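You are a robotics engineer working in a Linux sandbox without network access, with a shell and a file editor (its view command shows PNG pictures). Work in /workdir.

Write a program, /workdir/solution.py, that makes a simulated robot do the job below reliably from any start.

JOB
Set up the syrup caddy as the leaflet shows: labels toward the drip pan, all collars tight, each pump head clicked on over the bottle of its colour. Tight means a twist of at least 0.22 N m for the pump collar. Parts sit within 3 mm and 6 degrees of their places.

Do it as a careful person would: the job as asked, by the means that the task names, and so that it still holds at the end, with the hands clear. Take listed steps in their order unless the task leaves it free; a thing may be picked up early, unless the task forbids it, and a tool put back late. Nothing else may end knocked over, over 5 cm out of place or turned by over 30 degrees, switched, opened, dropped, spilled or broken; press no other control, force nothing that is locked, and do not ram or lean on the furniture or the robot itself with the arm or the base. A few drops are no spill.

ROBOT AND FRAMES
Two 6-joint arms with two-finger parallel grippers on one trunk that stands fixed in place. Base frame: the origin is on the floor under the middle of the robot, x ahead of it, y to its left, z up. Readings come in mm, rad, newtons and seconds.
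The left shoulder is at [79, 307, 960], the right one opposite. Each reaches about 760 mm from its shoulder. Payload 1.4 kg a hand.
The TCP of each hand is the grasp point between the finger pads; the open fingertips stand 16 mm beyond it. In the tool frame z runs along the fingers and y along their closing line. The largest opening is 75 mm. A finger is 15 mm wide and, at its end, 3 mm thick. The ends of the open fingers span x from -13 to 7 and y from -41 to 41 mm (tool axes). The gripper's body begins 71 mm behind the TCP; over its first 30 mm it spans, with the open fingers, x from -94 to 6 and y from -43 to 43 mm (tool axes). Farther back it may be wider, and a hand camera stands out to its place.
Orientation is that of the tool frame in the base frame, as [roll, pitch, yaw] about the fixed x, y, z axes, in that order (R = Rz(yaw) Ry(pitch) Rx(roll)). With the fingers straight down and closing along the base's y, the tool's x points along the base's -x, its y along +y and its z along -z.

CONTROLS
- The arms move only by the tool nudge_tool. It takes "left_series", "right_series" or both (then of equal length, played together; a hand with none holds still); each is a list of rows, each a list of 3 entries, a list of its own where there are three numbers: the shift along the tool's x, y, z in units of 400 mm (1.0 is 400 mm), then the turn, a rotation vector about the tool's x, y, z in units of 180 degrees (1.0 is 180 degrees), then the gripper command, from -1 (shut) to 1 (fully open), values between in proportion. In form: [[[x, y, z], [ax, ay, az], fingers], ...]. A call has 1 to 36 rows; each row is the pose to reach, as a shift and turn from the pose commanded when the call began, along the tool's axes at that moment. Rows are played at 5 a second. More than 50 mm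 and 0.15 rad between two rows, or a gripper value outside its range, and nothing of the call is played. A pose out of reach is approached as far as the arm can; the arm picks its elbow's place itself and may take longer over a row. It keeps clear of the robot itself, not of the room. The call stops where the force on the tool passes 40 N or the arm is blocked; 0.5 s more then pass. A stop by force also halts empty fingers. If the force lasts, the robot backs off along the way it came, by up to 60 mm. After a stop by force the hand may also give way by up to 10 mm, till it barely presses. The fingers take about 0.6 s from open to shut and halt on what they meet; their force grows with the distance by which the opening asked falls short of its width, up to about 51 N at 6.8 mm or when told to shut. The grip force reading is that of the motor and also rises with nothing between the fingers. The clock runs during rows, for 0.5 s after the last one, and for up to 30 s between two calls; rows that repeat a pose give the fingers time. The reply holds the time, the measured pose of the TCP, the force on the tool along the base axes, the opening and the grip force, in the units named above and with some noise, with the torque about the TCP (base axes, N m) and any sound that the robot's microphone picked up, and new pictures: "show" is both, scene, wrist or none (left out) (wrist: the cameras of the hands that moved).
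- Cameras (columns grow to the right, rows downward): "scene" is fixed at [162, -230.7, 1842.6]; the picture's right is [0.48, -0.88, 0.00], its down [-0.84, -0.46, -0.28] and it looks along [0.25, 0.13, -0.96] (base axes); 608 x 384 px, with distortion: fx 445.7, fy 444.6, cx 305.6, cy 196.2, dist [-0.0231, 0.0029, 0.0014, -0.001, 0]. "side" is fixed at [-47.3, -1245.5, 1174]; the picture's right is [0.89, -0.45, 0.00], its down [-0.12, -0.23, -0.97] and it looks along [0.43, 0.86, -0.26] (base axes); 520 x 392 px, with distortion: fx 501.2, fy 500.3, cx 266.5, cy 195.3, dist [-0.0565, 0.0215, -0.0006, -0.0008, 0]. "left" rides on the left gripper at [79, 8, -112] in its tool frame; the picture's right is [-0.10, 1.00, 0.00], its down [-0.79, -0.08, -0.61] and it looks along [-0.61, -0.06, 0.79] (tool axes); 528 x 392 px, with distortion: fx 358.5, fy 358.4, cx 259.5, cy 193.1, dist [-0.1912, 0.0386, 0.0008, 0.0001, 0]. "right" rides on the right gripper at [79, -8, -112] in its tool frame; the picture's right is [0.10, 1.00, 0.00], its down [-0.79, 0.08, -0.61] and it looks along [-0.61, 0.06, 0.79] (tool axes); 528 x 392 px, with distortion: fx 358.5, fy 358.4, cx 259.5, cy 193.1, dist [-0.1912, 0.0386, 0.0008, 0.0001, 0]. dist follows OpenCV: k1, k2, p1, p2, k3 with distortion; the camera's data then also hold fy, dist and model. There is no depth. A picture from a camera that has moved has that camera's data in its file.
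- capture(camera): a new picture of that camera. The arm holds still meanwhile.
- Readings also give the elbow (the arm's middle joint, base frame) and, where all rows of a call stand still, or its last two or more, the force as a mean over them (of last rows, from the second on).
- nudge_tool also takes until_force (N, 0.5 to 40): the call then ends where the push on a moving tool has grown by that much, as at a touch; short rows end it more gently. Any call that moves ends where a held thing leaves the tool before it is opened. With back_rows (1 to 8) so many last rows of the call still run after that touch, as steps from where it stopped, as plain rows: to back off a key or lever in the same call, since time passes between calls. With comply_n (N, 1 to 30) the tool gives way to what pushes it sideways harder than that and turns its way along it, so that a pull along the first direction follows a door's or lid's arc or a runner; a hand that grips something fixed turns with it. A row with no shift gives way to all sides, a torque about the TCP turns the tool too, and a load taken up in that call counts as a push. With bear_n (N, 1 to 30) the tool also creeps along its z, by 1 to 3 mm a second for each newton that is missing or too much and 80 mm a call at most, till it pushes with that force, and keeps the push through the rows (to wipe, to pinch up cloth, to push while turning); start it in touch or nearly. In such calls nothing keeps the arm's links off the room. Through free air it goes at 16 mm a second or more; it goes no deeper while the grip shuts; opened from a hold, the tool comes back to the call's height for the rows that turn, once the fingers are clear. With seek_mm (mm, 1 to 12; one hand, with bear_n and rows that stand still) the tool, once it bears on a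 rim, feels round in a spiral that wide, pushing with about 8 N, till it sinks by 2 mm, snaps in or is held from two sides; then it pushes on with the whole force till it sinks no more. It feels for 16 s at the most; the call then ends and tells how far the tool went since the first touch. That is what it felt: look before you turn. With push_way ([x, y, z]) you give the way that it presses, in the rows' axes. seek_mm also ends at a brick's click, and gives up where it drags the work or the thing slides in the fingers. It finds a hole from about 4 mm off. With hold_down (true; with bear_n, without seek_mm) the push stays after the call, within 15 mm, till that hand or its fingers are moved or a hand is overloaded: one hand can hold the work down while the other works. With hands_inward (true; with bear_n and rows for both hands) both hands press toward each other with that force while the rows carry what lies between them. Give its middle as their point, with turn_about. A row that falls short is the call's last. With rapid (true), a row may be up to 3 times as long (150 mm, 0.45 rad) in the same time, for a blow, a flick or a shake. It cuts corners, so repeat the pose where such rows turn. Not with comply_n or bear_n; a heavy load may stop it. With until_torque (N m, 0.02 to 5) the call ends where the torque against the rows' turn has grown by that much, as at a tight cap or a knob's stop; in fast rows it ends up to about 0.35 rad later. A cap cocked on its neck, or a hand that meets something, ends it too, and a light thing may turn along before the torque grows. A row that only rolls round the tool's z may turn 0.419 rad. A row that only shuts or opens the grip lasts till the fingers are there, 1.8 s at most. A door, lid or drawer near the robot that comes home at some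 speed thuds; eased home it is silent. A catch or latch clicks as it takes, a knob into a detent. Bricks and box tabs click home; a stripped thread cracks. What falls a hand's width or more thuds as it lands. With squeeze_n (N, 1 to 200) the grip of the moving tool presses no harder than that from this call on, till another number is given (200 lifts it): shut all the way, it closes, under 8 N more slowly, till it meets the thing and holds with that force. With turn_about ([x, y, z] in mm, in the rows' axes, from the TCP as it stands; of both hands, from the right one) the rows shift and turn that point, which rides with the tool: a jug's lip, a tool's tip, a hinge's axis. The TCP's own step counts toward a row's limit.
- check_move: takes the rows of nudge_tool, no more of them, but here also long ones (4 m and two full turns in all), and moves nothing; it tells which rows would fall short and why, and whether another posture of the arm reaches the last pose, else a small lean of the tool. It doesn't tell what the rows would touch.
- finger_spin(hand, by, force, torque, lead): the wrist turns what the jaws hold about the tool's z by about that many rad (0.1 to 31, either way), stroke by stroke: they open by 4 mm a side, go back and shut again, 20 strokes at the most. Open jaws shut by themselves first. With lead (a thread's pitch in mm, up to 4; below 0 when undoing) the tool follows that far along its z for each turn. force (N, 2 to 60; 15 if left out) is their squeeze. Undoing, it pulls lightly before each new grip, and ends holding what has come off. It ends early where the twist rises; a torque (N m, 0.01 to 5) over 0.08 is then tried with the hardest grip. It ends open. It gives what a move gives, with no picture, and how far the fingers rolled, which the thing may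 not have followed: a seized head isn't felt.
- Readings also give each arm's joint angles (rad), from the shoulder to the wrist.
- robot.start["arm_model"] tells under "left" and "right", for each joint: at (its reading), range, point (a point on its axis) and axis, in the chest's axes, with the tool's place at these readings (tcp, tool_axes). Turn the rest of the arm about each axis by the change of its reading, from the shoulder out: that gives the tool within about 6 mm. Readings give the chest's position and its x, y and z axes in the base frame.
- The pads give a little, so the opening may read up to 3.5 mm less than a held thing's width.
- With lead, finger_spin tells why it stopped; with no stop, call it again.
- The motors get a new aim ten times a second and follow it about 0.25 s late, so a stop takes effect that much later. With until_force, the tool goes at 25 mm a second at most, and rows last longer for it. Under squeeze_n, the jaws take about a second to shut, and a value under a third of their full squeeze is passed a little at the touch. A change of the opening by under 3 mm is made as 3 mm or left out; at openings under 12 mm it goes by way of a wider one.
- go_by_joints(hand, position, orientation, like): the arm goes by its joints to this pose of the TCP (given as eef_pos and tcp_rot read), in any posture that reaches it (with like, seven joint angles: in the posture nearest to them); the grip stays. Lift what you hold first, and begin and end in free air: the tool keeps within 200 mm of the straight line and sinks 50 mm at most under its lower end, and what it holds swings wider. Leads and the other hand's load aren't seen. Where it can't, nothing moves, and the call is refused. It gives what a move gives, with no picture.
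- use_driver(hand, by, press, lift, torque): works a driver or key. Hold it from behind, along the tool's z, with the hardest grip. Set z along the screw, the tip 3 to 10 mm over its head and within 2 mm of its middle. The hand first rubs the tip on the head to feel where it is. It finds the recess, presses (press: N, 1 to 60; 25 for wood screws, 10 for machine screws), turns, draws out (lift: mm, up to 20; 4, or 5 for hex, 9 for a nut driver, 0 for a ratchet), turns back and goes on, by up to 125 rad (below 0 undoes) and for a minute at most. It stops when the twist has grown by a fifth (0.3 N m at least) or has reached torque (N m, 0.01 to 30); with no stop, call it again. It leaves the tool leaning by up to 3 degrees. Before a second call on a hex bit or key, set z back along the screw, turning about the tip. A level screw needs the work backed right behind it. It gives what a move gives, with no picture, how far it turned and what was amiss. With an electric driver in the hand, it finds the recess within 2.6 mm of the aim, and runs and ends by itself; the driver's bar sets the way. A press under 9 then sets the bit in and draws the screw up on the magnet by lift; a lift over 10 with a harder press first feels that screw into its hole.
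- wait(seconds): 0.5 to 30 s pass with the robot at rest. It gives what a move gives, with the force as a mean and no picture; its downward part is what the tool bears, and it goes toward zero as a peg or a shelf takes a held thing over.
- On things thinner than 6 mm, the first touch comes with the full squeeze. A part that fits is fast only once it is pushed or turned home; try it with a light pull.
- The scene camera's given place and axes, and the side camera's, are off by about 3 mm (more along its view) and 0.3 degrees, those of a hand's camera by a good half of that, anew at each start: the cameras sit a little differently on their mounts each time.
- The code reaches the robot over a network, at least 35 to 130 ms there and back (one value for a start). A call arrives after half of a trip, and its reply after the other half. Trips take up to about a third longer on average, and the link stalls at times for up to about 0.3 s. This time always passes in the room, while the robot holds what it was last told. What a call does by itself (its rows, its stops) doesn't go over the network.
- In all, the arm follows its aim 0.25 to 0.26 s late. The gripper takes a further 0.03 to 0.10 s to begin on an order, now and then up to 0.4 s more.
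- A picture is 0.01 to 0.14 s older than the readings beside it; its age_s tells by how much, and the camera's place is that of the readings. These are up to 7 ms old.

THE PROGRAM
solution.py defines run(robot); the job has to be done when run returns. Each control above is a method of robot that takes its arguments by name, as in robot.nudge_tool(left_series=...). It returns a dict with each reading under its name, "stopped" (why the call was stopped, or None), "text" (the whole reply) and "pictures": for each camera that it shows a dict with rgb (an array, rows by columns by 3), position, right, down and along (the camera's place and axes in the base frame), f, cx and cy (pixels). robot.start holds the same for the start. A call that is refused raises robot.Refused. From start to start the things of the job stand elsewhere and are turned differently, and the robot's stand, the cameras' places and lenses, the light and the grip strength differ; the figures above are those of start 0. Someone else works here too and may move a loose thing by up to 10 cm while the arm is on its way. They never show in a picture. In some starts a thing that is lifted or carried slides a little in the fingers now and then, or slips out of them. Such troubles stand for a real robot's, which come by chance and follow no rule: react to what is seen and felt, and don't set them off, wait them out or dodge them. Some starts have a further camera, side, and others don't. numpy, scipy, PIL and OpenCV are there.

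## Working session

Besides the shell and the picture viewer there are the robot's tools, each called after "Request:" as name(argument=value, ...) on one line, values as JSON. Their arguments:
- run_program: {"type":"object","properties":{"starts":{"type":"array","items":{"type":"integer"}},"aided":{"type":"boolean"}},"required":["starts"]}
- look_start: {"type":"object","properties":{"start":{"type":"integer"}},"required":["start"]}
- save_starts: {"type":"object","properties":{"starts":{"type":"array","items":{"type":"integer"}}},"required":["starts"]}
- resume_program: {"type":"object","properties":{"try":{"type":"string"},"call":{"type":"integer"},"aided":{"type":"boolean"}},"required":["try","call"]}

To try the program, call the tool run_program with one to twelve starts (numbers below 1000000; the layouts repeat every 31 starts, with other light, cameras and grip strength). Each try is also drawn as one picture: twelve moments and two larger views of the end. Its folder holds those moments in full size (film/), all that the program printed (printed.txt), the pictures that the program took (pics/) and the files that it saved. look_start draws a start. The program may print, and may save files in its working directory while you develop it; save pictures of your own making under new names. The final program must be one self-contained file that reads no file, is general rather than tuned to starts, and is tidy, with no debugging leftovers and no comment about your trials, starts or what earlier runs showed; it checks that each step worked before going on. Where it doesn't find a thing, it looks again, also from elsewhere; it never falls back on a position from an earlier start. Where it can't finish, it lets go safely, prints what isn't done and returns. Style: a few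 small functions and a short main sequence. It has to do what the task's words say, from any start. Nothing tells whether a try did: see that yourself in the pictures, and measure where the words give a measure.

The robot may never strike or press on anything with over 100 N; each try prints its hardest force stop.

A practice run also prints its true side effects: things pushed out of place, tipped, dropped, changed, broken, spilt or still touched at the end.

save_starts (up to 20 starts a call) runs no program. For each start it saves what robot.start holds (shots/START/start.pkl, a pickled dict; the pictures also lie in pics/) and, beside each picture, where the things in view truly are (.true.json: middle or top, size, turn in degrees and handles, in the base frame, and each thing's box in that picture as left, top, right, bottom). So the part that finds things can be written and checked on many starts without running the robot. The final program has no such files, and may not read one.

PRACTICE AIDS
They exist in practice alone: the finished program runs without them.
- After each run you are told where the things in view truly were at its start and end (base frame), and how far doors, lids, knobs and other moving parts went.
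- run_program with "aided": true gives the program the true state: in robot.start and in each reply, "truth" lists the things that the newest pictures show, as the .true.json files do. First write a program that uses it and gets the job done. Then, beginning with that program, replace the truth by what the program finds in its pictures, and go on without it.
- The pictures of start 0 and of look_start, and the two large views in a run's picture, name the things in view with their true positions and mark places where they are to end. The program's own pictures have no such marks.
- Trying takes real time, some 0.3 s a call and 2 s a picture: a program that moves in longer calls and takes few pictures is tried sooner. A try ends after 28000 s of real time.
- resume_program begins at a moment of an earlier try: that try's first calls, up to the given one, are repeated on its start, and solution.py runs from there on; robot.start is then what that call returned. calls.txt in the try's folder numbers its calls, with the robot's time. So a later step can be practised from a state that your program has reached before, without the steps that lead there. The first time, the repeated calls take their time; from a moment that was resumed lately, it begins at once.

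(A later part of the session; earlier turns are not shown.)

```bash
cd /workdir && cat src/80_steps.py
```

```text
# ---------------------------------------------------------------- picking up and setting down

SQUEEZE = {"pan": 30, "bottle": 40, "pump": 30, "collar": 30, "head": 200}


def confirm(cell, thing, expected):
    """Makes sure that the last picture showed a thing about where it was expected."""
    if thing.agreement is None or thing.missing:
        if thing.parent:
            cell.belief.loosen(thing.slot, spread(3, 3, 0.02, 0.05))
            look_at(cell, carry(thing.pose(), thing.shape.middle), 300)
        if thing.missing or not thing.parent:
            (thing.base if thing.base.missing else thing).lose()
        raise Failed(f"the {thing.name} does not show where it was")
    off = untwist(inv(expected) @ thing.pose())
    if norm(off[:3]) > 12 or abs(off[5]) > 0.3:
        raise Failed(f"the {thing.name} has moved")


def reach_for(cell, arm, thing, target, opening):
    """Brings the open hand to the pose that target() gives, looking twice at the thing on the way."""
    expected = thing.pose()
    cell.travel(arm, backed_off(target(), 55), opening)
    cell.look(arm)
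    confirm(cell, thing, expected)
    arm.glide([backed_off(target(), 24)], 14)
    cell.look(arm)
    confirm(cell, thing, expected)
    arm.settle(backed_off(target(), 24), within=3)
    arm.glide([target()], 9)
    if arm.miss(target())[2] < -7:
        arm.glide([backed_off(target(), 55)], 14)
        thing.caution *= 5
        raise Failed(f"the hand meets something on its way to the {thing.name}")
    arm.settle(target(), within=1.5, tries=2)


def gripped(arm, thing):
    return -7.5 < arm.opening - GRIP_WIDTH[thing.kind] < 3


def take_hold(arm, thing, turn):
    """Lets a gripped part ride on the hand: the pads have centred it and set it upright between them."""
    T = inv(arm.pose()) @ thing.pose() @ turn
    axis = unit(T[:3, 2] * [1, 0, 1])
    T[:3, :3] = rot(np.cross(T[:3, 2], axis)) @ T[:3, :3]
    if thing.kind in ("pan", "bottle"):
        T = T @ flat(yaw=np.pi / 4 - (np.arctan2(T[1, 0], T[1, 1]) + np.pi / 4) % (np.pi / 2))
    T[1, 3] = 0
    thing.note_seat()
    thing.put(T, spread(1.2, 1.2, 0.015, 0.03), arm)
    arm.held, thing.form = thing, thing.kind


def grip(cell, thing, arm, grasp, start):
    """Grips a part; start is that one of its like-looking poses to which the grasp belongs."""
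    turn = inv(thing.pose()) @ start
    reach_for(cell, arm, thing, lambda: thing.pose() @ turn @ grasp, GRIP_WIDTH[thing.kind] + GRIP_ROOM[thing.kind])
    arm.fingers(0, squeeze_n=SQUEEZE[thing.kind])
    if not gripped(arm, thing):
        raise Failed(f"the fingers missed the {thing.name}")
    take_hold(arm, thing, turn)


def pick(cell, thing, move):
    rise = lift_of(thing)
    grip(cell, thing, move.arm, GRASPS[thing.form][move.grip], move.start)
    move.arm.glide([shifted(move.arm.pose(), UP * rise)], 12)


def look_holding(cell, arm):
    if not gripped(arm, arm.held):
        raise Failed(f"the {arm.held.name} has left the fingers")
    cell.look(arm)


def check_caddy(cell):
    """Makes sure that the last picture showed the caddy, or something on it, where it was."""
    measured = [t for t in cell.things if t.base is cell.caddy and t.agreement is not None]
    if measured and all(t.missing for t in measured):
        cell.caddy.lose()
        raise Failed("the caddy has moved")


def open_and_withdraw(arm, opening):
    arm.relax()
    arm.held = None
    arm.fingers(opening)
    arm.glide([backed_off(arm.pose(), 55)], 14)


def let_go(cell, arm, parent, T, doubt, room):
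    """Opens the fingers by room, draws back and checks that the part is at the pose T on its parent."""
    thing = arm.held
    thing.put(T, doubt, parent)
    open_and_withdraw(arm, arm.opening + room)
    expected = thing.pose()
    cell.look(arm)
    confirm(cell, thing, expected)


def set_down(cell, arm, spot):
    thing = arm.held
    cell.travel(arm, shifted(spot @ inv(thing.local()), UP * 20))
    look_holding(cell, arm)
    T = spot @ inv(thing.local())
    arm.glide([shifted(T, UP * 6)], 8)
    arm.follow(arm.line([shifted(T, UP * -2)], 3), -1.5 * UP)
    thing.form = max(FORMS[thing.kind], key=lambda form: SHAPES[form].rest[2, :3] @ spot[2, :3])
    P = thing.pose() @ inv(SHAPES[thing.form].rest)
    let_go(cell, arm, None, flat(*P[:2, 3], TABLE, yaw_of(P)), spread(2 + 2 * thing.toppled, 0.3, 0.002, 0.04), 16)


def put_down(cell, arm, place):
    """Leaves the held part at a place on the table, or a pump in the rack."""
    if arm.held.kind == "pump" and place[2, 2] > 0.9:
        T = inv(cell.rack.pose()) @ place
        arm.held.seats.append((cell.rack, T))
        Fitting(cell, arm, lambda: cell.rack.pose() @ T).carry_out()
        let_go(cell, arm, cell.rack, T, spread(1.5, 1, 0.02, 0), 12)
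    else:
        set_down(cell, arm, place)


def move_aside(cell, thing, move):
    """Carries out a move to a resting place; tells whether there was one."""
    if move:
        pick(cell, thing, move)
        put_down(cell, move.arm, move.end)
    return bool(move)


def with_room(cell, thing, plan, kept=()):
    """The move that plan() gives. If it gives none, the small parts that hinder one are first moved aside."""
    move = plan()
    if move:
        return move
    loose = [t for t in cell.things if t.parent is None and t not in (thing, cell.caddy, cell.rack, cell.pan)]
    with supposing(dict.fromkeys(loose)):
        move = plan()
    for other in loose:
        if move and hinders(other, thing, move):
            move_aside(cell, other, stopover(cell, other, kept=[*kept, (SHAPES[thing.kind], move.end)]))
    return plan()


def stand_up(cell, thing):
    """Turns a part that has toppled, move by move, till it is upright."""
    for _ in range(5):
        if not thing.toppled or not move_aside(cell, thing, with_room(cell, thing, lambda: righting_move(cell, thing))):
            break
    if thing.toppled:
        raise Failed(f"there is no way to stand the {thing.name} up")


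def fetch(cell, thing, goal):
    """Gets a part into a grip in which it can be put at goal(); gives the arm and the turn it will have there."""
    stand_up(cell, thing)
    for _ in range(4):
        move = with_room(cell, thing, lambda: next_move(cell, thing, goal()))
        if move and move.final:
            turn = inv(goal()) @ move.end
            pick(cell, thing, move)
            return move.arm, turn
        if not move_aside(cell, thing, move):
            break
    raise Failed(f"there is no way to reach the {thing.name} or its place")


# ---------------------------------------------------------------- fitting parts together

RIMS = {"pan": [(7, 0)], "bottle": [(30, 0)], "pump": [(100, 0), (28, 72)], "collar": [(38, 0), (11, 15)],
        "head": [(12, 0)]}
PECKS = [(0, 0), (0, 0), (1.5, 0), (-1.5, 0), (0, 1.5), (0, -1.5)]
SEATED = {"pan": spread(0.7, 1, 0.005, 0.004), "bottle": spread(0.8, 0.7, 0.004, 0.03),
          "pump": spread(0.7, 1, 0.01, 0), "collar": spread(0.7, 1.5, 0.01, 0), "head": spread(0.5, 1, 0.01, 0.07)}


class Fitting:
    """A held part on its way into the seat whose pose seat() gives."""

    def __init__(self, cell, arm, seat):
        self.cell, self.arm, self.thing, self.seat = cell, arm, arm.held, seat

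    def at(self, height, x=0.0, y=0.0):
        return self.seat() @ flat(x, y, height) @ inv(self.thing.local())

    def offset(self, lead=0):
        """Where the part's axis, at the height lead, is from the seat."""
        return carry(inv(self.seat()) @ self.thing.pose(), UP * lead)

    def height(self):
        return self.offset()[2]

    def line_up(self, target, lead=0):
        """Brings the part just over a rim, to target(gap), minding its axis at the height lead."""
        self.arm.glide([target(9)], 8)
        look_holding(self.cell, self.arm)
        check_caddy(self.cell)
        point = carry(self.thing.local(), UP * lead)
        self.arm.settle(target(9), point, 1, 2)
        self.arm.glide([target(4)], 2.5)
        self.arm.settle(target(4), point, 0.7, 2)

    def passes(self, rim, T):
        """Whether the part sinks past a rim under a light push; a head then has to stand a firm one."""
        head = self.thing.kind == "head"
        for force in (5, 9) if head else (4,):
            if self.height() > rim - 4:
                self.arm.press(T, -force * UP)
        return self.height() < rim - 4 and (not head or self.push())

    def enter(self, rim, lead):
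        """Gets the part past a rim that it meets at that height, trying round about if it lands on it."""
        drift = np.zeros(2)
        for peck in PECKS:
            x, y = peck - drift
            self.line_up(lambda gap: self.at(rim + gap, x, y), lead)
            self.arm.follow(self.arm.line([self.at(rim - 6, x, y)], 1.5))
            drift += (self.offset(lead)[:2] - peck) / 2
            if self.passes(rim, self.at(rim - 6, x, y)):
                return
            self.arm.relax()
        raise Failed(f"the {self.thing.name} does not go in")

    def sink(self):
        for rim, lead in RIMS[self.thing.kind]:
            self.enter(rim, lead)
        self.arm.follow(self.arm.line([self.at(-2)], 3))
        for force in (2, 5, 5):
            self.arm.press(self.at(-2), -force * UP)
            if self.height() < 2.5:
                return
        raise Failed(f"the {self.thing.name} does not go all the way down")

    def dip(self):
        """Dips the pan's front edge into the recess, slides it to the wall and lays the pan flat."""
        turn = flat(yaw=np.pi * (self.seat()[:3, 1] @ self.cell.caddy.pose()[:3, 1] < 0))

        def edge_at(x, y, z, roll=DIP):
            dipped = pose(rot([roll, 0, 0]), (x, y - 20, z)) @ flat(0, 20)
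            return self.seat() @ turn @ dipped @ turn @ inv(self.thing.local())

        for y in (3, 4.5, 2):
            self.line_up(lambda gap: edge_at(0, y, 7 + gap))
            axes = (self.seat() @ turn)[:3, :3]
            for place, force in (((0, y, 1), (0, 0, -2)), ((3, y, 1), (2, 0, -2)), ((-3, y, 1), (-2, 0, -2)),
                                 ((0, -1.5, 1), (0, -2.5, -2)), ((0, -1, -1, 0), (0, -1.5, -3))):
                self.arm.follow(self.arm.line([edge_at(*place)], 2), axes @ force)
            for sideways in ((0, 0), (2, 1), (-2, -1), (2, -1), (-2, 1)):
                self.arm.press(self.at(-1.5), axes @ (*sideways, -3))
                if self.height() < 1.5:
                    return
            self.arm.relax()
        raise Failed("the pan does not go into its recess")

    def push(self):
        """Pushes a head till it snaps on, as long as it is on its stem; tells whether it is."""
        self.arm.heard, on_stem = "", True
        with suppress(Stopped):
            for force in (14, 22, 30, 30):
                if on_stem and "snap" not in self.arm.heard:
                    self.arm.bear(self.at(0), force)
                    on_stem = -12 < self.height() < 5.5
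            self.arm.resume()
        self.thing.clicked = "snap" in self.arm.heard
        if self.height() < -12:
            raise Failed(f"the {self.thing.name} has slid off its stem")
        return on_stem or self.thing.clicked

    def carry_out(self):
        """Takes the part to its seat and fits it; draws it out again if it does not go in."""
        kind, seat = self.thing.kind, self.seat()
        self.cell.travel(self.arm, self.at(WAY_IN[kind] + 4))
        try:
            if kind == "head":
                self.enter(*RIMS[kind][0])
            elif kind == "pan":
                self.dip()
            else:
                self.sink()
        except Failed:
            self.arm.relax()
            self.arm.glide([shifted(self.arm.pose(), UP * (seat[2, 3] + WAY_IN[kind] - self.thing.pose()[2, 3]))], 8)
            raise


def sits(thing, parent, T):
    """Whether a part is at the pose T on its parent, or at one that looks the same."""
    if thing.parent is not parent:
        return False
    off, turns, leeway = inv(T) @ thing.local(), TURNS[thing.kind], 3.5 if thing.kind == "head" else 5
    return norm(off[:3, 3]) < 3 and abs(wrap(yaw_of(off) * turns)) / turns < leeway * DEG


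def install(cell, thing, parent, T):
    """Puts a part into its seat, which has the pose T on the parent."""
    if sits(thing, parent, T):
        return
    arm, turn = fetch(cell, thing, lambda: parent.pose() @ T)
    thing.seats.append((parent, T @ turn))
    Fitting(cell, arm, lambda: parent.pose() @ T @ turn).carry_out()
    let_go(cell, arm, parent, T @ turn, SEATED[thing.kind], 5 if thing is cell.pan else 12)
    if thing is cell.pan:
        thing.put(T @ turn, spread(4, 2, 0.02, 0.02), parent)
        look_at(cell, thing.pose()[:3, 3], 300)
    if thing.missing or not sits(thing, parent, T):
        raise Failed(f"the {thing.name} does not sit right")


def refit(cell, head, T):
    """Takes a new grip on a head that sits on its stem, turns it to the pose T and pushes it home."""
    pump, hold = head.parent, cheapest(puts_of(cell, head, head.pose()))
    if not hold:
        raise Failed(f"there is no way to reach the {head.name}")
    grip(cell, head, hold.arm, GRASPS["head"][hold.grip], hold.pose)
    fitting = Fitting(cell, hold.arm, lambda: pump.pose() @ T)
    hold.arm.follow(hold.arm.line([fitting.at(fitting.height())], 4))
    if not head.clicked:
        fitting.push()
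    let_go(cell, hold.arm, pump, T, SEATED["head"], 12)


def view_faces(cell, bottle, faces):
    """Has a hand look at one of these faces of a bottle; tells whether a hand could."""
    T, views = bottle.pose(), []
    for cost, arm, view in viewpoints(cell, carry(T, UP * 65), 260, cell.arms):
        back = inv(view @ arm.camera.guess)
        for k in faces:
            hidden = any(shape.hides(carry(inv(P) @ T @ quarter(k), LABEL), inv(back @ P)[:3, 3]).mean() > 0.3
                         for shape, P in cell.obstacles(bottle))
            if facing(back @ T @ quarter(k)) > 0.35 and not hidden:
                views.append((cost - 4 * facing(back @ T @ quarter(k)), arm, view))
    if views:
        cell.travel(*cheapest(views)[1:], 75)
        cell.look(cell.active)
    return bool(views)


def front_face(cell, bottle):
    """The face that bears a bottle's label; the hands look round the bottle, or move it, till that is clear."""
    stand_up(cell, bottle)
    for attempt in range(6):
        faces = label_candidates(bottle)
        if len(faces) == 1:
            return faces[0]
        if attempt == 3 or not view_faces(cell, bottle, faces):
            move_aside(cell, bottle, stopover(cell, bottle))
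    raise Failed(f"the label of the {bottle.name} is not to be seen")


# ---------------------------------------------------------------- screwing a collar on

PITCH, MOST_TURN = 2.0, 26
TIGHT = 0.45  # N m as read: the 0.22 that is asked for, and room for the joints' friction


def strokes(cell, collar):
    """The arm, its lean and the longest run of headings (falling) through which it can turn a collar."""
    place, obstacles, runs = collar.pose()[:3, 3] + UP * TIP_HEIGHT["collar"], cell.obstacles(collar), []
    yaws = np.arange(180, -181, -10) * DEG
    for arm in cell.arms:
        for tilt in (15, 10, 20, 25, 30, 35, 40):
            poses = [by_tip(place, yaw, tilt * DEG) for yaw in yaws]
            good = np.array([arm.slack(T) > 0.2 and arm.slack(backed_off(T, 55)) > 0.03 for T in poses])
            good &= clearance(obstacles, poses, hand_balls(48)) > 2
            for span in np.split(np.arange(len(yaws)), np.flatnonzero(np.diff(good)) + 1):
                if good[span[0]] and len(span) > 3:
                    runs.append((abs(tilt - 15) / 4 - len(span) - (arm is cell.active), arm, tilt * DEG, yaws[span]))
    if not runs:
        raise Failed("there is no room to turn the collar")
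    return cheapest(runs)[1:]


class Screwing:
    """A hand that turns a collar, stroke by stroke."""

    def __init__(self, cell, collar):
        self.collar = collar
        self.arm, self.tilt, yaws = strokes(cell, collar)
        self.first, self.middle, self.last = yaws[0], yaws[len(yaws) // 2], yaws[-1]

    def at(self, yaw):
        return by_tip(self.collar.pose()[:3, 3] + UP * TIP_HEIGHT["collar"], yaw, self.tilt)

    def arc(self, a, b):
        return [self.at(yaw) for yaw in np.linspace(a, b, int(abs(a - b) / 0.125) + 2)[1:]]

    def swing_back(self, yaw):
        self.arm.fingers(48)
        self.arm.follow(self.arc(yaw, self.first))
        self.arm.settle(self.at(self.first), within=2, tries=1)

    def end_stroke(self):
        """Notes how far the collar has gone down its thread, and swings back for the next stroke."""
        turned = (self.first - yaw_of(self.arm.pose()) + 0.3) % (2 * np.pi) - 0.3
        self.collar.guess = shifted(self.collar.guess, -UP * turned * PITCH / (2 * np.pi))
        self.swing_back(self.first - turned)

    def run_down(self):
        """A stroke with a light grip; tells whether the collar has met its seat."""
        self.arm.fingers(0, squeeze_n=14)
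        if not gripped(self.arm, self.collar):
            raise Failed("the fingers missed the collar")
        try:
            self.arm.follow(self.arc(self.first, self.last), until_torque=0.15)
        except Stopped:
            return True
        return False

    def wrench(self):
        """A short stroke with the hardest grip; tells whether it has reached the full twist."""
        self.arm.fingers(0, squeeze_n=200)
        for yaw in np.arange(self.first, max(self.last, self.first - 60 * DEG), -6 * DEG)[1:]:
            self.arm.follow([self.at(yaw)])
            if self.arm.moment[2] > TIGHT:
                return True
        return False


def tighten(cell, collar):
    """Runs a collar down its thread, then twists it tight."""
    hand = Screwing(cell, collar)
    reach_for(cell, hand.arm, collar, lambda: hand.at(hand.middle), 50)
    hand.swing_back(hand.middle)
    for _ in range(int(MOST_TURN / (hand.first - hand.last)) + 4):
        if hand.run_down():
            hand.end_stroke()
            if hand.wrench():
                break
        hand.end_stroke()
    else:
        raise Failed("the collar does not get tight")
    open_and_withdraw(hand.arm, 48)
    cell.belief.loosen(collar.slot, spread(0.5, 1.5, 0.01, 0))
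    cell.belief.loosen(collar.parent.slot, spread(0.6, 0, 0.003, 0.04))
    cell.look(hand.arm)


# ---------------------------------------------------------------- bringing the caddy within reach

CADDY_GRASPS = [by_tip((x, 28, 28), yaw * DEG, tilt * DEG) for x in (-39, 39) for yaw in (90, 270)
                for tilt in (25, 35, 45)]


def distance_out(place, arms):
    return min(np.hypot(place[0] - 60, place[1] - 300 * arm.s) for arm in arms)


def pan_puts(cell, T):
    """The ways to put the pan in if the caddy stood at the pose T."""
    with supposing({cell.caddy: T}):
        return puts_of(cell, cell.pan, T @ flat(*RECESS))


def overreach(cell, T):
    """By about how much the caddy at the pose T stands too far off for the hands to fit the next parts."""
    if cell.pan.parent is not cell.caddy:
        return 30 * max(min([hold.cost for hold in pan_puts(cell, T)] + [10]) - 2.5, 0)
    pockets = carry(T, np.array(list(POCKETS.values()), float))
    by_rack = [min(cell.arms, key=lambda arm: distance_out(cell.rack.pose()[:2, 3], [arm]))]
    return max(0, *(max(distance_out(p, cell.arms) - 465, distance_out(p, by_rack) - 560) for p in pockets))


def sweep(cell, goal):
    return [cell.caddy.pose()] + between(cell.caddy.pose(), goal, 20, 1)


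def in_the_way(cell, goal):
    """The loose things that the caddy would come near on its way to the goal."""
    backs, found = [inv(T) for T in sweep(cell, goal)], []
    for thing in cell.things:
        if thing.parent is None and thing is not cell.caddy:
            rim = carry(thing.pose(), thing.shape.footprint)
            gaps = cell.caddy.shape.distance(np.stack([carry(back, rim) for back in backs])).min(1)
            if gaps.min() < min(20, gaps[0] - 3):
                found.append(thing)
    return found


def near_place(cell, fixed):
    """The best place for the caddy: within easy reach, well on the table, and with little in the way."""
    T = cell.caddy.pose()
    best = 3 * overreach(cell, T), T
    for x, y in sorted(((x, y) for x in range(0, -261, -15) for y in range(-200, 201, 20)), key=norm):
        goal, cost = shifted(T, (x, y, 0)), 20 + 0.15 * np.hypot(x, y)
        corner = carry(goal, cell.caddy.shape.footprint).min(0)
        if cost < best[0] and goal[0, 3] > 330 and corner[0] > cell.low[0] + 20 and corner[1] > cell.sides[0] - 30:
            cost += sum(np.inf if t in fixed else 100 if t is cell.pan else 45 for t in in_the_way(cell, goal))
            if cost < best[0]:
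                best = cheapest([best, (cost + 3 * overreach(cell, shifted(goal, (8, 0, 0))), goal)])
    return best[1]


def caddy_hold(cell, goal):
    """The arm and the grasp with which the caddy can be taken all the way to the goal."""
    obstacles, options = cell.obstacles(*[t for t in cell.things if t.rests_on(cell.caddy)]), []
    for arm in cell.arms:
        for grasp in CADDY_GRASPS:
            path = [T @ grasp for T in sweep(cell, goal)]
            path += [backed_off(path[0], 55), backed_off(path[-1], 55)]
            gap = clearance(obstacles, path, hand_balls(46)).min()
            options.append((strain(arm, path) + 20 / max(gap, 1e-3) + abs(tilt_of(grasp) - 0.7), arm, grasp))
    cost, arm, grasp = cheapest(options)
    if cost > 20:
        raise Failed("no hand can get at the caddy")
    return arm, grasp


def haul(arm, caddy, shift):
    """Eases the gripped caddy's weight and pulls it along, the harder the more it trails."""
    end, way, pull = shifted(arm.pose(), shift), unit(shift), 5.0
    for _ in range(int(norm(shift) / 30) + 6):
        left = arm.miss(end) @ way
        if left < 8 or not gripped(arm, caddy):
            break
        aim = shifted(end, -way * max(left - 30, 0))
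        arm.follow(arm.line([aim], 6), 5 * UP + pull * way)
        pull = np.clip(pull + 0.1 * arm.miss(aim) @ way, 0, 14)


def drag(cell, goal):
    """Takes the caddy by a wall between two pockets and slides it to the goal."""
    caddy, (arm, grasp) = cell.caddy, caddy_hold(cell, goal)
    reach_for(cell, arm, caddy, lambda: caddy.pose() @ grasp, 46)
    arm.fingers(0, squeeze_n=200)
    if not gripped(arm, caddy):
        caddy.lose()
        raise Failed("the fingers missed the caddy")
    try:
        haul(arm, caddy, (goal[:3, 3] - caddy.pose()[:3, 3]) * [1, 1, 0])
    finally:
        arm.relax()
        T = flat(yaw=yaw_of(arm.pose()) - yaw_of(grasp))
        place = carry(arm.pose(), TIP) - carry(T @ grasp, TIP)
        caddy.put(shifted(T, [*place[:2], TABLE]), spread(5, 0.3, 0.002, 0.04))
    open_and_withdraw(arm, 46)
    expected = caddy.pose()
    cell.look(arm)
    confirm(cell, caddy, expected)
    look_at(cell, caddy.pose()[:3, 3], 340, [arm])


def clear_away(cell, thing, goal):
    """Moves a part off the caddy's way to the goal; tells whether there was room for it."""
    kept = [(cell.caddy.shape, T) for T in sweep(cell, goal)]
    puts = pan_puts(cell, goal) if thing is cell.pan else ()
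    return move_aside(cell, thing, with_room(cell, thing, lambda: stopover(cell, thing, puts, kept), kept))


def bring_near(cell):
    """Clears the way and slides the caddy to where the hands can work over it."""
    fixed = [cell.rack]
    for _ in range(10):
        goal = near_place(cell, fixed)
        if np.allclose(goal, cell.caddy.pose()):
            return
        blocking = in_the_way(cell, goal)
        if not blocking:
            drag(cell, goal)
        elif not clear_away(cell, blocking[0], goal):
            fixed.append(blocking[0])
```

```bash
cd /workdir && cat src/60_plan.py src/70_cell.py
```

```text
# ---------------------------------------------------------------- planning

FINGER_CUTS = [(14, -4, 1.75), (2, -16, 3), (-10, -27, 4), (-25, -40, 7),  # z, the back edge's x, half the thickness
               (-42, -60, 10), (-54, -82, 12), (-66, -96, 12)]
FINGER_BALLS = np.array([[x, r, z, r] for z, back, r in FINGER_CUTS
                         for x in np.linspace(back + r, 6 - r, (6 - back) // 17 + 2)]
                        + [[-89, 20, -62, 8], [1, 20, -58, 7]])
HAND_BALLS = np.array([[x, y, -84, 16] for x in (-10, -33, -55, -78) for y in (-32, -11, 11, 32)]
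                      + [[x, y, z, 9] for x in (0, -88) for y in (-37, 37) for z in (-77, -96)]
                      + [[-44, 0, z, 42] for z in (-120, -160, -200, -240)]
                      + [[79, 0, -112, 25], [45, 0, -112, 12], [15, 0, -112, 12]], float)
TIP_HEIGHT = {"pan": 11, "bottle": 68, "pump": 107, "collar": 4.5, "head": 11}
GRIP_WIDTH = {"pan": 40, "bottle": 46, "pump": 14, "collar": 35.5, "head": 27, "caddy": 31}
GRIP_ROOM = {"pan": 16, "bottle": 20, "pump": 18, "collar": 16, "head": 16}
TURNS = {"pan": 2, "bottle": 1, "pump": 24, "collar": 24, "head": 1}
MOST_TILT = {"pan": 36, "bottle": 36, "pump": 51, "collar": 31, "head": 16}
WAY_IN = {"pan": 20, "bottle": 38, "pump": 108, "collar": 48, "head": 22}
DIP = 8 * DEG


def cheapest(options):
    return min(options, key=lambda v: v[0], default=None)


def hand_balls(opening):
    """Balls (x, y, z, radius) that fill the hand, in the tool's frame."""
    finger = FINGER_BALLS + [0, opening / 2, 0, 0]
    return np.vstack([finger, finger * [1, -1, 1, 1], HAND_BALLS])


def load_balls(thing, T):
    """Balls that fill a thing which has the pose T in the tool's frame."""
    balls = []
    for x, y, z0, z1, a, b, _, _ in thing.shape.solids:
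        r = min(a, b, (z1 - z0) / 2, 8)
        spans = [np.linspace(m - h + r, m + h - r, int((h - r) / 8 + 1.8)) for m, h in
                 ((x, a), (y, b), ((z0 + z1) / 2, (z1 - z0) / 2))]
        grid = np.stack(np.meshgrid(*spans), -1).reshape(-1, 3)
        balls.append(np.c_[carry(T, grid), np.full(len(grid), r)])
    return np.vstack(balls)


def clearance(obstacles, poses, balls, most=40.0):
    """For each tool pose, the least gap between the balls and the obstacles (shape, pose)."""
    points = np.stack([carry(T, balls[:, :3]) for T in poses])
    gaps = np.full(points.shape[:2], most)
    radii = np.broadcast_to(balls[:, 3], gaps.shape)
    for shape, T in obstacles:
        local = carry(inv(T), points)
        near = norm(local - shape.middle, axis=-1) < shape.radius + radii + most
        if near.any():
            gaps[near] = np.minimum(gaps[near], shape.distance(local[near]) - radii[near])
    return gaps.min(1)


def by_tip(place, yaw, tilt):
    """The tool pose that has the finger tips at a place."""
    return pointing(place, yaw, tilt) @ pose(None, -TIP)


def backed_off(T, by):
    """The tool pose drawn back and up."""
    return shifted(T, by * unit(0.4 * UP - T[:3, 2]))


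def grasps(kind):
    """The tool poses, in a part's frame, in which it can be held."""
    yaws = {"bottle": (0, 90, 180, 270), "head": (90, 270, 60, 120, 240, 300)}.get(kind, (0,))
    shifts = (0, -20, 20, -40, 40) if kind == "pan" else (0,)
    return [by_tip((x, 0, TIP_HEIGHT[kind]), yaw * DEG, tilt * DEG)
            for tilt in range(0, 55, 5) for yaw in yaws for x in shifts]


def turning_grasps(height, tilts, spins=(0,)):
    """Grasps that reach a little past the axis of a part on its side; they lean either way about the closing line."""
    return [flat(yaw=-spin * DEG) @ by_tip((2, 0, height), np.pi * (tilt < 0), tilt * DEG)
            for tilt in tilts for spin in spins]


TURNING = {"bottle": turning_grasps(64, (40, 50, 60, 70, 90, 110, 125, -40, -50, -60, -70, -90, -110, -125)),
           "pump": turning_grasps(109, (45, 55, 65, 75)) + turning_grasps(82, (100, 120, -50, -65, -85, -105)),
           "collar": turning_grasps(7.75, (48, 70, 90, 115, 142, 165, -38, -65, -90, -110, -132)),
           "head": turning_grasps(6, (-38, -60, -83, -105, -124, -160, 85, 110, 134, 165), (14, 166))}
GRASPS = {kind: grasps(kind) for kind in TIP_HEIGHT} | {form: TURNING[TOPPLED[form][0]] for form in TOPPLED}


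def tilt_of(T):
    """How far a tool pose leans from straight down."""
    return np.arccos(min(-T[2, 2], 1))


def awkwardness(place, grasp):
    """A cost for steep leans and for grips off the middle."""
    return (tilt_of(place @ grasp) - 0.2) ** 2 * 2 + norm(carry(grasp, TIP)[:2]) / 40


def strain(arm, poses):
    """A cost that grows toward the ends of the arm's reach."""
    least = min(arm.slack(T) for T in poses)
    return 0.25 / least if least > 0.1 else np.inf


def stance(arm, thing, grasp, place, rise, obstacles, opening):
    """The cheapest way (cost, pose of the part) to hold a part at a place and draw it up by rise."""
    turns = TURNS[thing.kind]
    places = [place @ flat(yaw=2 * np.pi * k / turns) for k in range(turns)]
    costs = [strain(arm, [P @ grasp, shifted(P @ grasp, UP * rise), backed_off(P @ grasp, 55)]) for P in places]
    best = np.inf, None
    for k in np.argsort(costs):
        if costs[k] >= best[0]:
            break
        T = places[k] @ grasp
        path = [T, shifted(T, UP * rise / 2), backed_off(T, 25), backed_off(T, 55)]
        gap = clearance(obstacles, path, hand_balls(opening)).min()
        if gap > 0.5:
            best = cheapest([best, (costs[k] + thing.caution / (gap + 1), places[k])])
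    return best


# ---------------------------------------------------------------- the robot at the table

TABLE_TOP = Shape([box(600, 0, TABLE - 100, TABLE, 500, 900)])
BODY = Shape([box(40, 0, 700, 856, 130, 433), box(-20, 0, 800, 2000, 43, 43, 43)]
             + [box(60, y, 800, 1250, 58, 58, 58) for y in (-300, 300)])
LEAFLETS = Shape([box(10, 0, 0, 290, 10, 700), box(-20, 0, 240, 290, 40, 700)])
RACK_HOLES = [flat(x, 0, 12) for x in (-60, 0, 60)]
SLIDE = np.diag(np.square([6, 0.3, 6, 0.01, 0.2, 0.01]))
TABLE_DEPTH, TABLE_WIDTH = 380, 645
FOUND = {"caddy": 0.95, "rack": 0.85, "pan": 0.95, "bottle": 0.75, "pump": 0.95, "collar": 1.15, "head": 0.85}


class Cell:
    """The two arms and what is known of the parts."""

    def __init__(self, robot):
        self.robot, self.belief = robot, Belief()
        self.arms, self.active = [Arm(robot, side, self.belief) for side in SIDES], None
        self.camera = Frame(self.belief, camera_pose(robot.start["pictures"]["scene"]), spread(4, 5, 0.007, 0.007))
        self.caddy, self.rack, self.pan = (Thing(self.belief, kind) for kind in ("caddy", "rack", "pan"))
        self.bottles, self.heads = ([Thing(self.belief, kind, c) for c in POCKETS] for kind in ("bottle", "head"))
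        self.collars, self.pumps = ([Thing(self.belief, kind) for _ in POCKETS] for kind in ("collar", "pump"))
        self.parts = [self.caddy, self.rack, self.pan, *self.bottles, *self.heads, *self.collars, *self.pumps]
        for pump, hole in zip(self.pumps, RACK_HOLES):
            pump.put(hole, spread(1.5, 1, 0.02, 0), self.rack)
        self.low, self.high, self.sides = np.array([150.0, -600.0]), np.array([750.0, 600.0]), None

    @property
    def things(self):
        return [t for t in self.parts if not t.lost]

    def obstacles(self, *without):
        return [(t.shape, t.pose()) for t in self.things if t not in without] + [
            (LEAFLETS, pose(rot([0, 0.25, 0]), (self.high[0], 0, TABLE))), (BODY, np.eye(4)),
            (TABLE_TOP, np.eye(4))]

    def room(self, points, obstacles):
        """How far a cloud of points stays from obstacles and from the table's front and back."""
        gaps = [points[..., 0] - self.low[0] + 8, self.high[0] - points[..., 0] + 10]
        return np.min(gaps + [shape.distance(carry(inv(T), points)) for shape, T in obstacles], (0, -1))

    def overview(self):
        """A picture of the whole table, with the arms out of the way."""
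        self.retire()
        picture = Picture(self.robot.capture(camera="scene")["pictures"]["scene"], self.camera)
        balance(picture, self.things)
        return picture

    def spot(self, picture, thing, forms, near=None):
        """Seeks a part on the table in some forms, near a place or anywhere, and takes it to be where it shows."""
        low, high = (self.low, self.high) if near is None else np.clip([near - 125, near + 125], self.low, self.high)
        others = [t for t in self.things if not t.rests_on(thing)]
        standing = [(t.shape, t.pose()) for t in others]
        group = [t for t in self.parts if t.rests_on(thing)]
        found = [v for form in forms for v in find(picture, form, group, around(picture, thing, others), low, high)
                 if v[0] > FOUND[thing.kind] and self.room(carry(v[2], SHAPES[form].footprint), standing) > -5]
        _, form, T = max(found, key=lambda v: v[0], default=(0, None, None))
        if form and (thing.lost or form != thing.form or norm(T[:2, 3] - thing.pose()[:2, 3]) > 4):
            thing.put(T, spread(12, 0.3, 0.002, 0.1))
            thing.form, thing.faces = form, np.zeros(4)
            self.belief.update(thing.relative(picture.camera)[1], np.diag([0.16, 0.16, 0, 0, 0, 100]), np.zeros(6))
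            thing.agreement = measure(picture, thing, self.things)

    def look(self, arm):
        """Takes a hand picture, measures everything in it and seeks what is no longer in its place."""
        picture = arm.picture()
        for thing in self.things:
            grip = adjoint(inv(thing.local()))
            thing.agreement = measure(picture, thing, self.things, grip @ SLIDE @ grip.T if thing is arm.held else None)
        balance(picture, self.things)
        for thing in self.things:
            if thing.parent is None and thing not in (self.caddy, self.rack) and (thing.agreement or 1) < 0.43:
                self.spot(picture, thing, [thing.form], thing.pose()[:2, 3])
        for bottle in self.bottles:
            if not bottle.lost and not bottle.toppled and (bottle.agreement or 0) > 0.4:
                read_faces(picture, bottle, self.things)
        return picture

    def travel(self, arm, goal, opening=None):
        if self.active is not arm:
            self.retire()
        self.active = arm
        if opening is not None and abs(opening - arm.opening) > 2:
            arm.fingers(opening)
        arm.glide(route(arm, goal, self.obstacles(arm.held)), 25 if arm.held else 40)

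    def park(self, arm):
        aside = pointing((210, 495 * arm.s, 1010), 52 * DEG * arm.s, 0.2)
        arm.glide(route(arm, aside, self.obstacles(arm.held)), 25 if arm.held else 45)

    def retire(self):
        if self.active:
            self.park(self.active)
        self.active = None


def waypoints(s, start, goal):
    """Poses above both ends of a way, above the joints' way between them, and before the shoulder."""
    found = [pointing((330, 230 * s, z), -0.25 * s, 0.3) for z in (960, 1030)]
    for T in (start, goal):
        inward = unit(np.r_[[60, 300 * s] - T[:2, 3], 0])
        steps = [(0, 0), (60, 0), (130, 0), (60, 80), (60, -80)]
        found += [shifted(T, UP * up + inward * back + np.cross(UP, inward) * aside)
                  for up in (0, 40, 80, 130, 190) for back, aside in steps][1:]
    for q in np.linspace(inverse(s, start), inverse(s, goal), 4):
        found += [forward(s, q - [0, up, 0, 0, 0, 0])[0] for up in (0.15, 0.35)]
    return found


def detour(nodes, penalty):
    """The cheapest way from the first pose to the second by way of others; legs are checked as they come up."""
    places, turns = np.array([T[:3, 3] for T in nodes]), np.array([T[:3, :3].ravel() for T in nodes])
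    cost = 3 + np.hypot(norm(places - places[:, None], axis=2) / 12, norm(turns - turns[:, None], axis=2) * 12)
    unchecked = np.ones(cost.shape, bool)
    for _ in range(900):
        total, before = dijkstra(cost, indices=0, return_predecessors=True)
        way = [1]
        while way[0]:
            way.insert(0, before[way[0]])
        legs = [leg for leg in zip(way, way[1:]) if unchecked[leg]]
        if total[1] > 220:
            break
        if not legs:
            return [nodes[k] for k in way[1:]]
        for i, j in legs:
            cost[i, j] += penalty(between(nodes[i], nodes[j], 12, 0.06))
            unchecked[i, j] = False
    raise Failed("there is no free way for the hand")


def route(arm, goal, obstacles):
    """Poses through which the hand and its load get to the goal with room to spare."""
    start, balls = arm.pose(), hand_balls(arm.opening)
    if arm.held:
        balls = np.vstack([balls, load_balls(arm.held, arm.held.local())])
    ends = clearance(obstacles, [start, goal], balls)
    least = min(0.07, arm.slack(start), arm.slack(goal)) - 0.01

    def penalty(path):
        if min(arm.slack(T) for T in path[::2]) < least:
            return 1e4
        places = np.array([T[:3, 3] for T in path])
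        need = np.minimum(22, np.minimum(*[gap - 2 + 0.25 * norm(places - T[:3, 3], axis=1)
                                           for gap, T in zip(ends, (start, goal))]))
        return 15 * max(0, (need - clearance(obstacles, path, balls)).max())

    if penalty(between(start, goal, 12, 0.06)) == 0:
        return [goal]
    return detour([start, goal] + [T for T in waypoints(arm.s, start, goal) if penalty([T]) < 90], penalty)


# ---------------------------------------------------------------- looking round

def viewpoints(cell, target, distance, arms):
    """Poses (cost, arm, pose) from which a hand's camera sees a target just above the fingers."""
    found, obstacles = [], cell.obstacles()
    for arm in arms:
        ahead = np.arctan2(target[1] - 300 * arm.s, target[0] - 60)
        sight = arm.camera.guess[:3, 3] + distance * np.array([-np.sin(0.35), 0, np.cos(0.35)])
        for aside in np.arange(-120, 121, 20) * DEG:
            for tilt in np.arange(0, 61, 10) * DEG:
                T = pointing(target, ahead + aside, tilt) @ pose(None, -sight)
                cost = strain(arm, [T]) + abs(aside) / 2 + abs(tilt - 0.3) + (arm is not cell.active) / 2
                if cost < np.inf and T[2, 3] > TABLE + 150 and clearance(obstacles, [T], hand_balls(75))[0] > 25:
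                    found.append((cost, arm, T))
    return sorted(found, key=lambda v: v[0])


def look_at(cell, target, distance, arms=None):
    views = viewpoints(cell, target, distance, arms or [arm for arm in cell.arms if not arm.held])
    if not views:
        raise Failed("no hand gets a view of the place")
    cell.travel(*views[0][1:], 75)
    return cell.look(views[0][1])


def look_in_seat(cell, thing, parent, T):
    """Looks whether a part that was lost over a seat is in that seat."""
    locate(cell, parent)
    if norm((parent.pose() @ T)[:2, 3] - thing.last_place) < 30:
        thing.put(T, spread(2, 2, 0.02, 0.1), parent)
        look_at(cell, carry(thing.pose(), thing.shape.middle), 280)
        if thing.agreement is None or thing.missing:
            thing.lose()


def search_table(cell, thing):
    """Seeks a part with the scene camera, then with the hands from place to place; it may have fallen over."""
    fallen = thing.last_place is not None
    forms = [form for form in FORMS[thing.kind] if form != "pump"] if fallen else [thing.kind]
    cell.spot(cell.overview(), thing, forms)
    places = [(cell.low[0] + x, y) for y in np.linspace(cell.low[1] + 60, 420, 6) for x in (100, 280)]
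    for place in [thing.last_place] * fallen + places:
        if thing.lost:
            cell.spot(look_at(cell, np.r_[place, TABLE], 340), thing, forms, np.array(place))
    if thing.lost:
        raise Failed(f"the {thing.name} is nowhere to be seen")
    if fallen and thing.kind in ("collar", "head"):
        cell.spot(look_at(cell, thing.pose()[:3, 3], 320), thing, forms, thing.pose()[:2, 3])


def locate(cell, thing):
    """Seeks a part that is lost: in the seats that it was last taken from or to, then on the table."""
    if thing.lost and thing.parent:
        locate(cell, thing.parent)
    for seat in thing.seats[-2:]:
        if thing.lost:
            look_in_seat(cell, thing, *seat)
    if thing.lost:
        search_table(cell, thing)


def calibrate(cell, arm):
    """Learns the errors of an arm from views of the caddy and of the parts near the arm."""
    loose = np.array([t.pose()[:3, 3] for t in cell.things if t.parent is None and t is not cell.rack])
    nearest = loose[np.argsort(np.abs(loose[:, 1] - 300 * arm.s))[:4]].mean(0)
    for target, distance in ((cell.caddy.pose()[:3, 3], 380), (nearest, 320)):
        views = viewpoints(cell, target, distance, [arm])
        for _, _, T in views[:16:5]:
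            cell.travel(arm, T, 75)
            before, picture = (cell.belief.x.copy(), cell.belief.P.copy()), arm.picture()
            for thing in sorted(cell.things, key=lambda t: norm(t.pose()[:3, 3] - target) - t.shape.radius):
                thing.agreement = measure(picture, thing, cell.things)
            if np.median([t.agreement for t in cell.things if t.agreement is not None] or 0) > 0.42:
                balance(picture, cell.things)
                break
            cell.belief.x, cell.belief.P = before


def survey(cell):
    """Finds the parts and the bounds of the table, and calibrates the arms."""
    for arm in cell.arms:
        cell.park(arm)
    picture = cell.overview()
    cell.low[0] = front_edge(picture)
    cell.high[0] = cell.low[0] + TABLE_DEPTH
    for thing in cell.parts:
        if thing.lost and not thing.parent:
            cell.spot(picture, thing, [thing.kind])
        if thing is cell.rack and not thing.lost:
            cell.low[1] = thing.pose()[1, 3] - 30
    locate(cell, cell.caddy)
    for arm in cell.arms:
        calibrate(cell, arm)
    for thing in cell.parts:
        locate(cell, thing)
    cell.sides = cell.rack.pose()[1, 3] + np.array([10, TABLE_WIDTH])
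```

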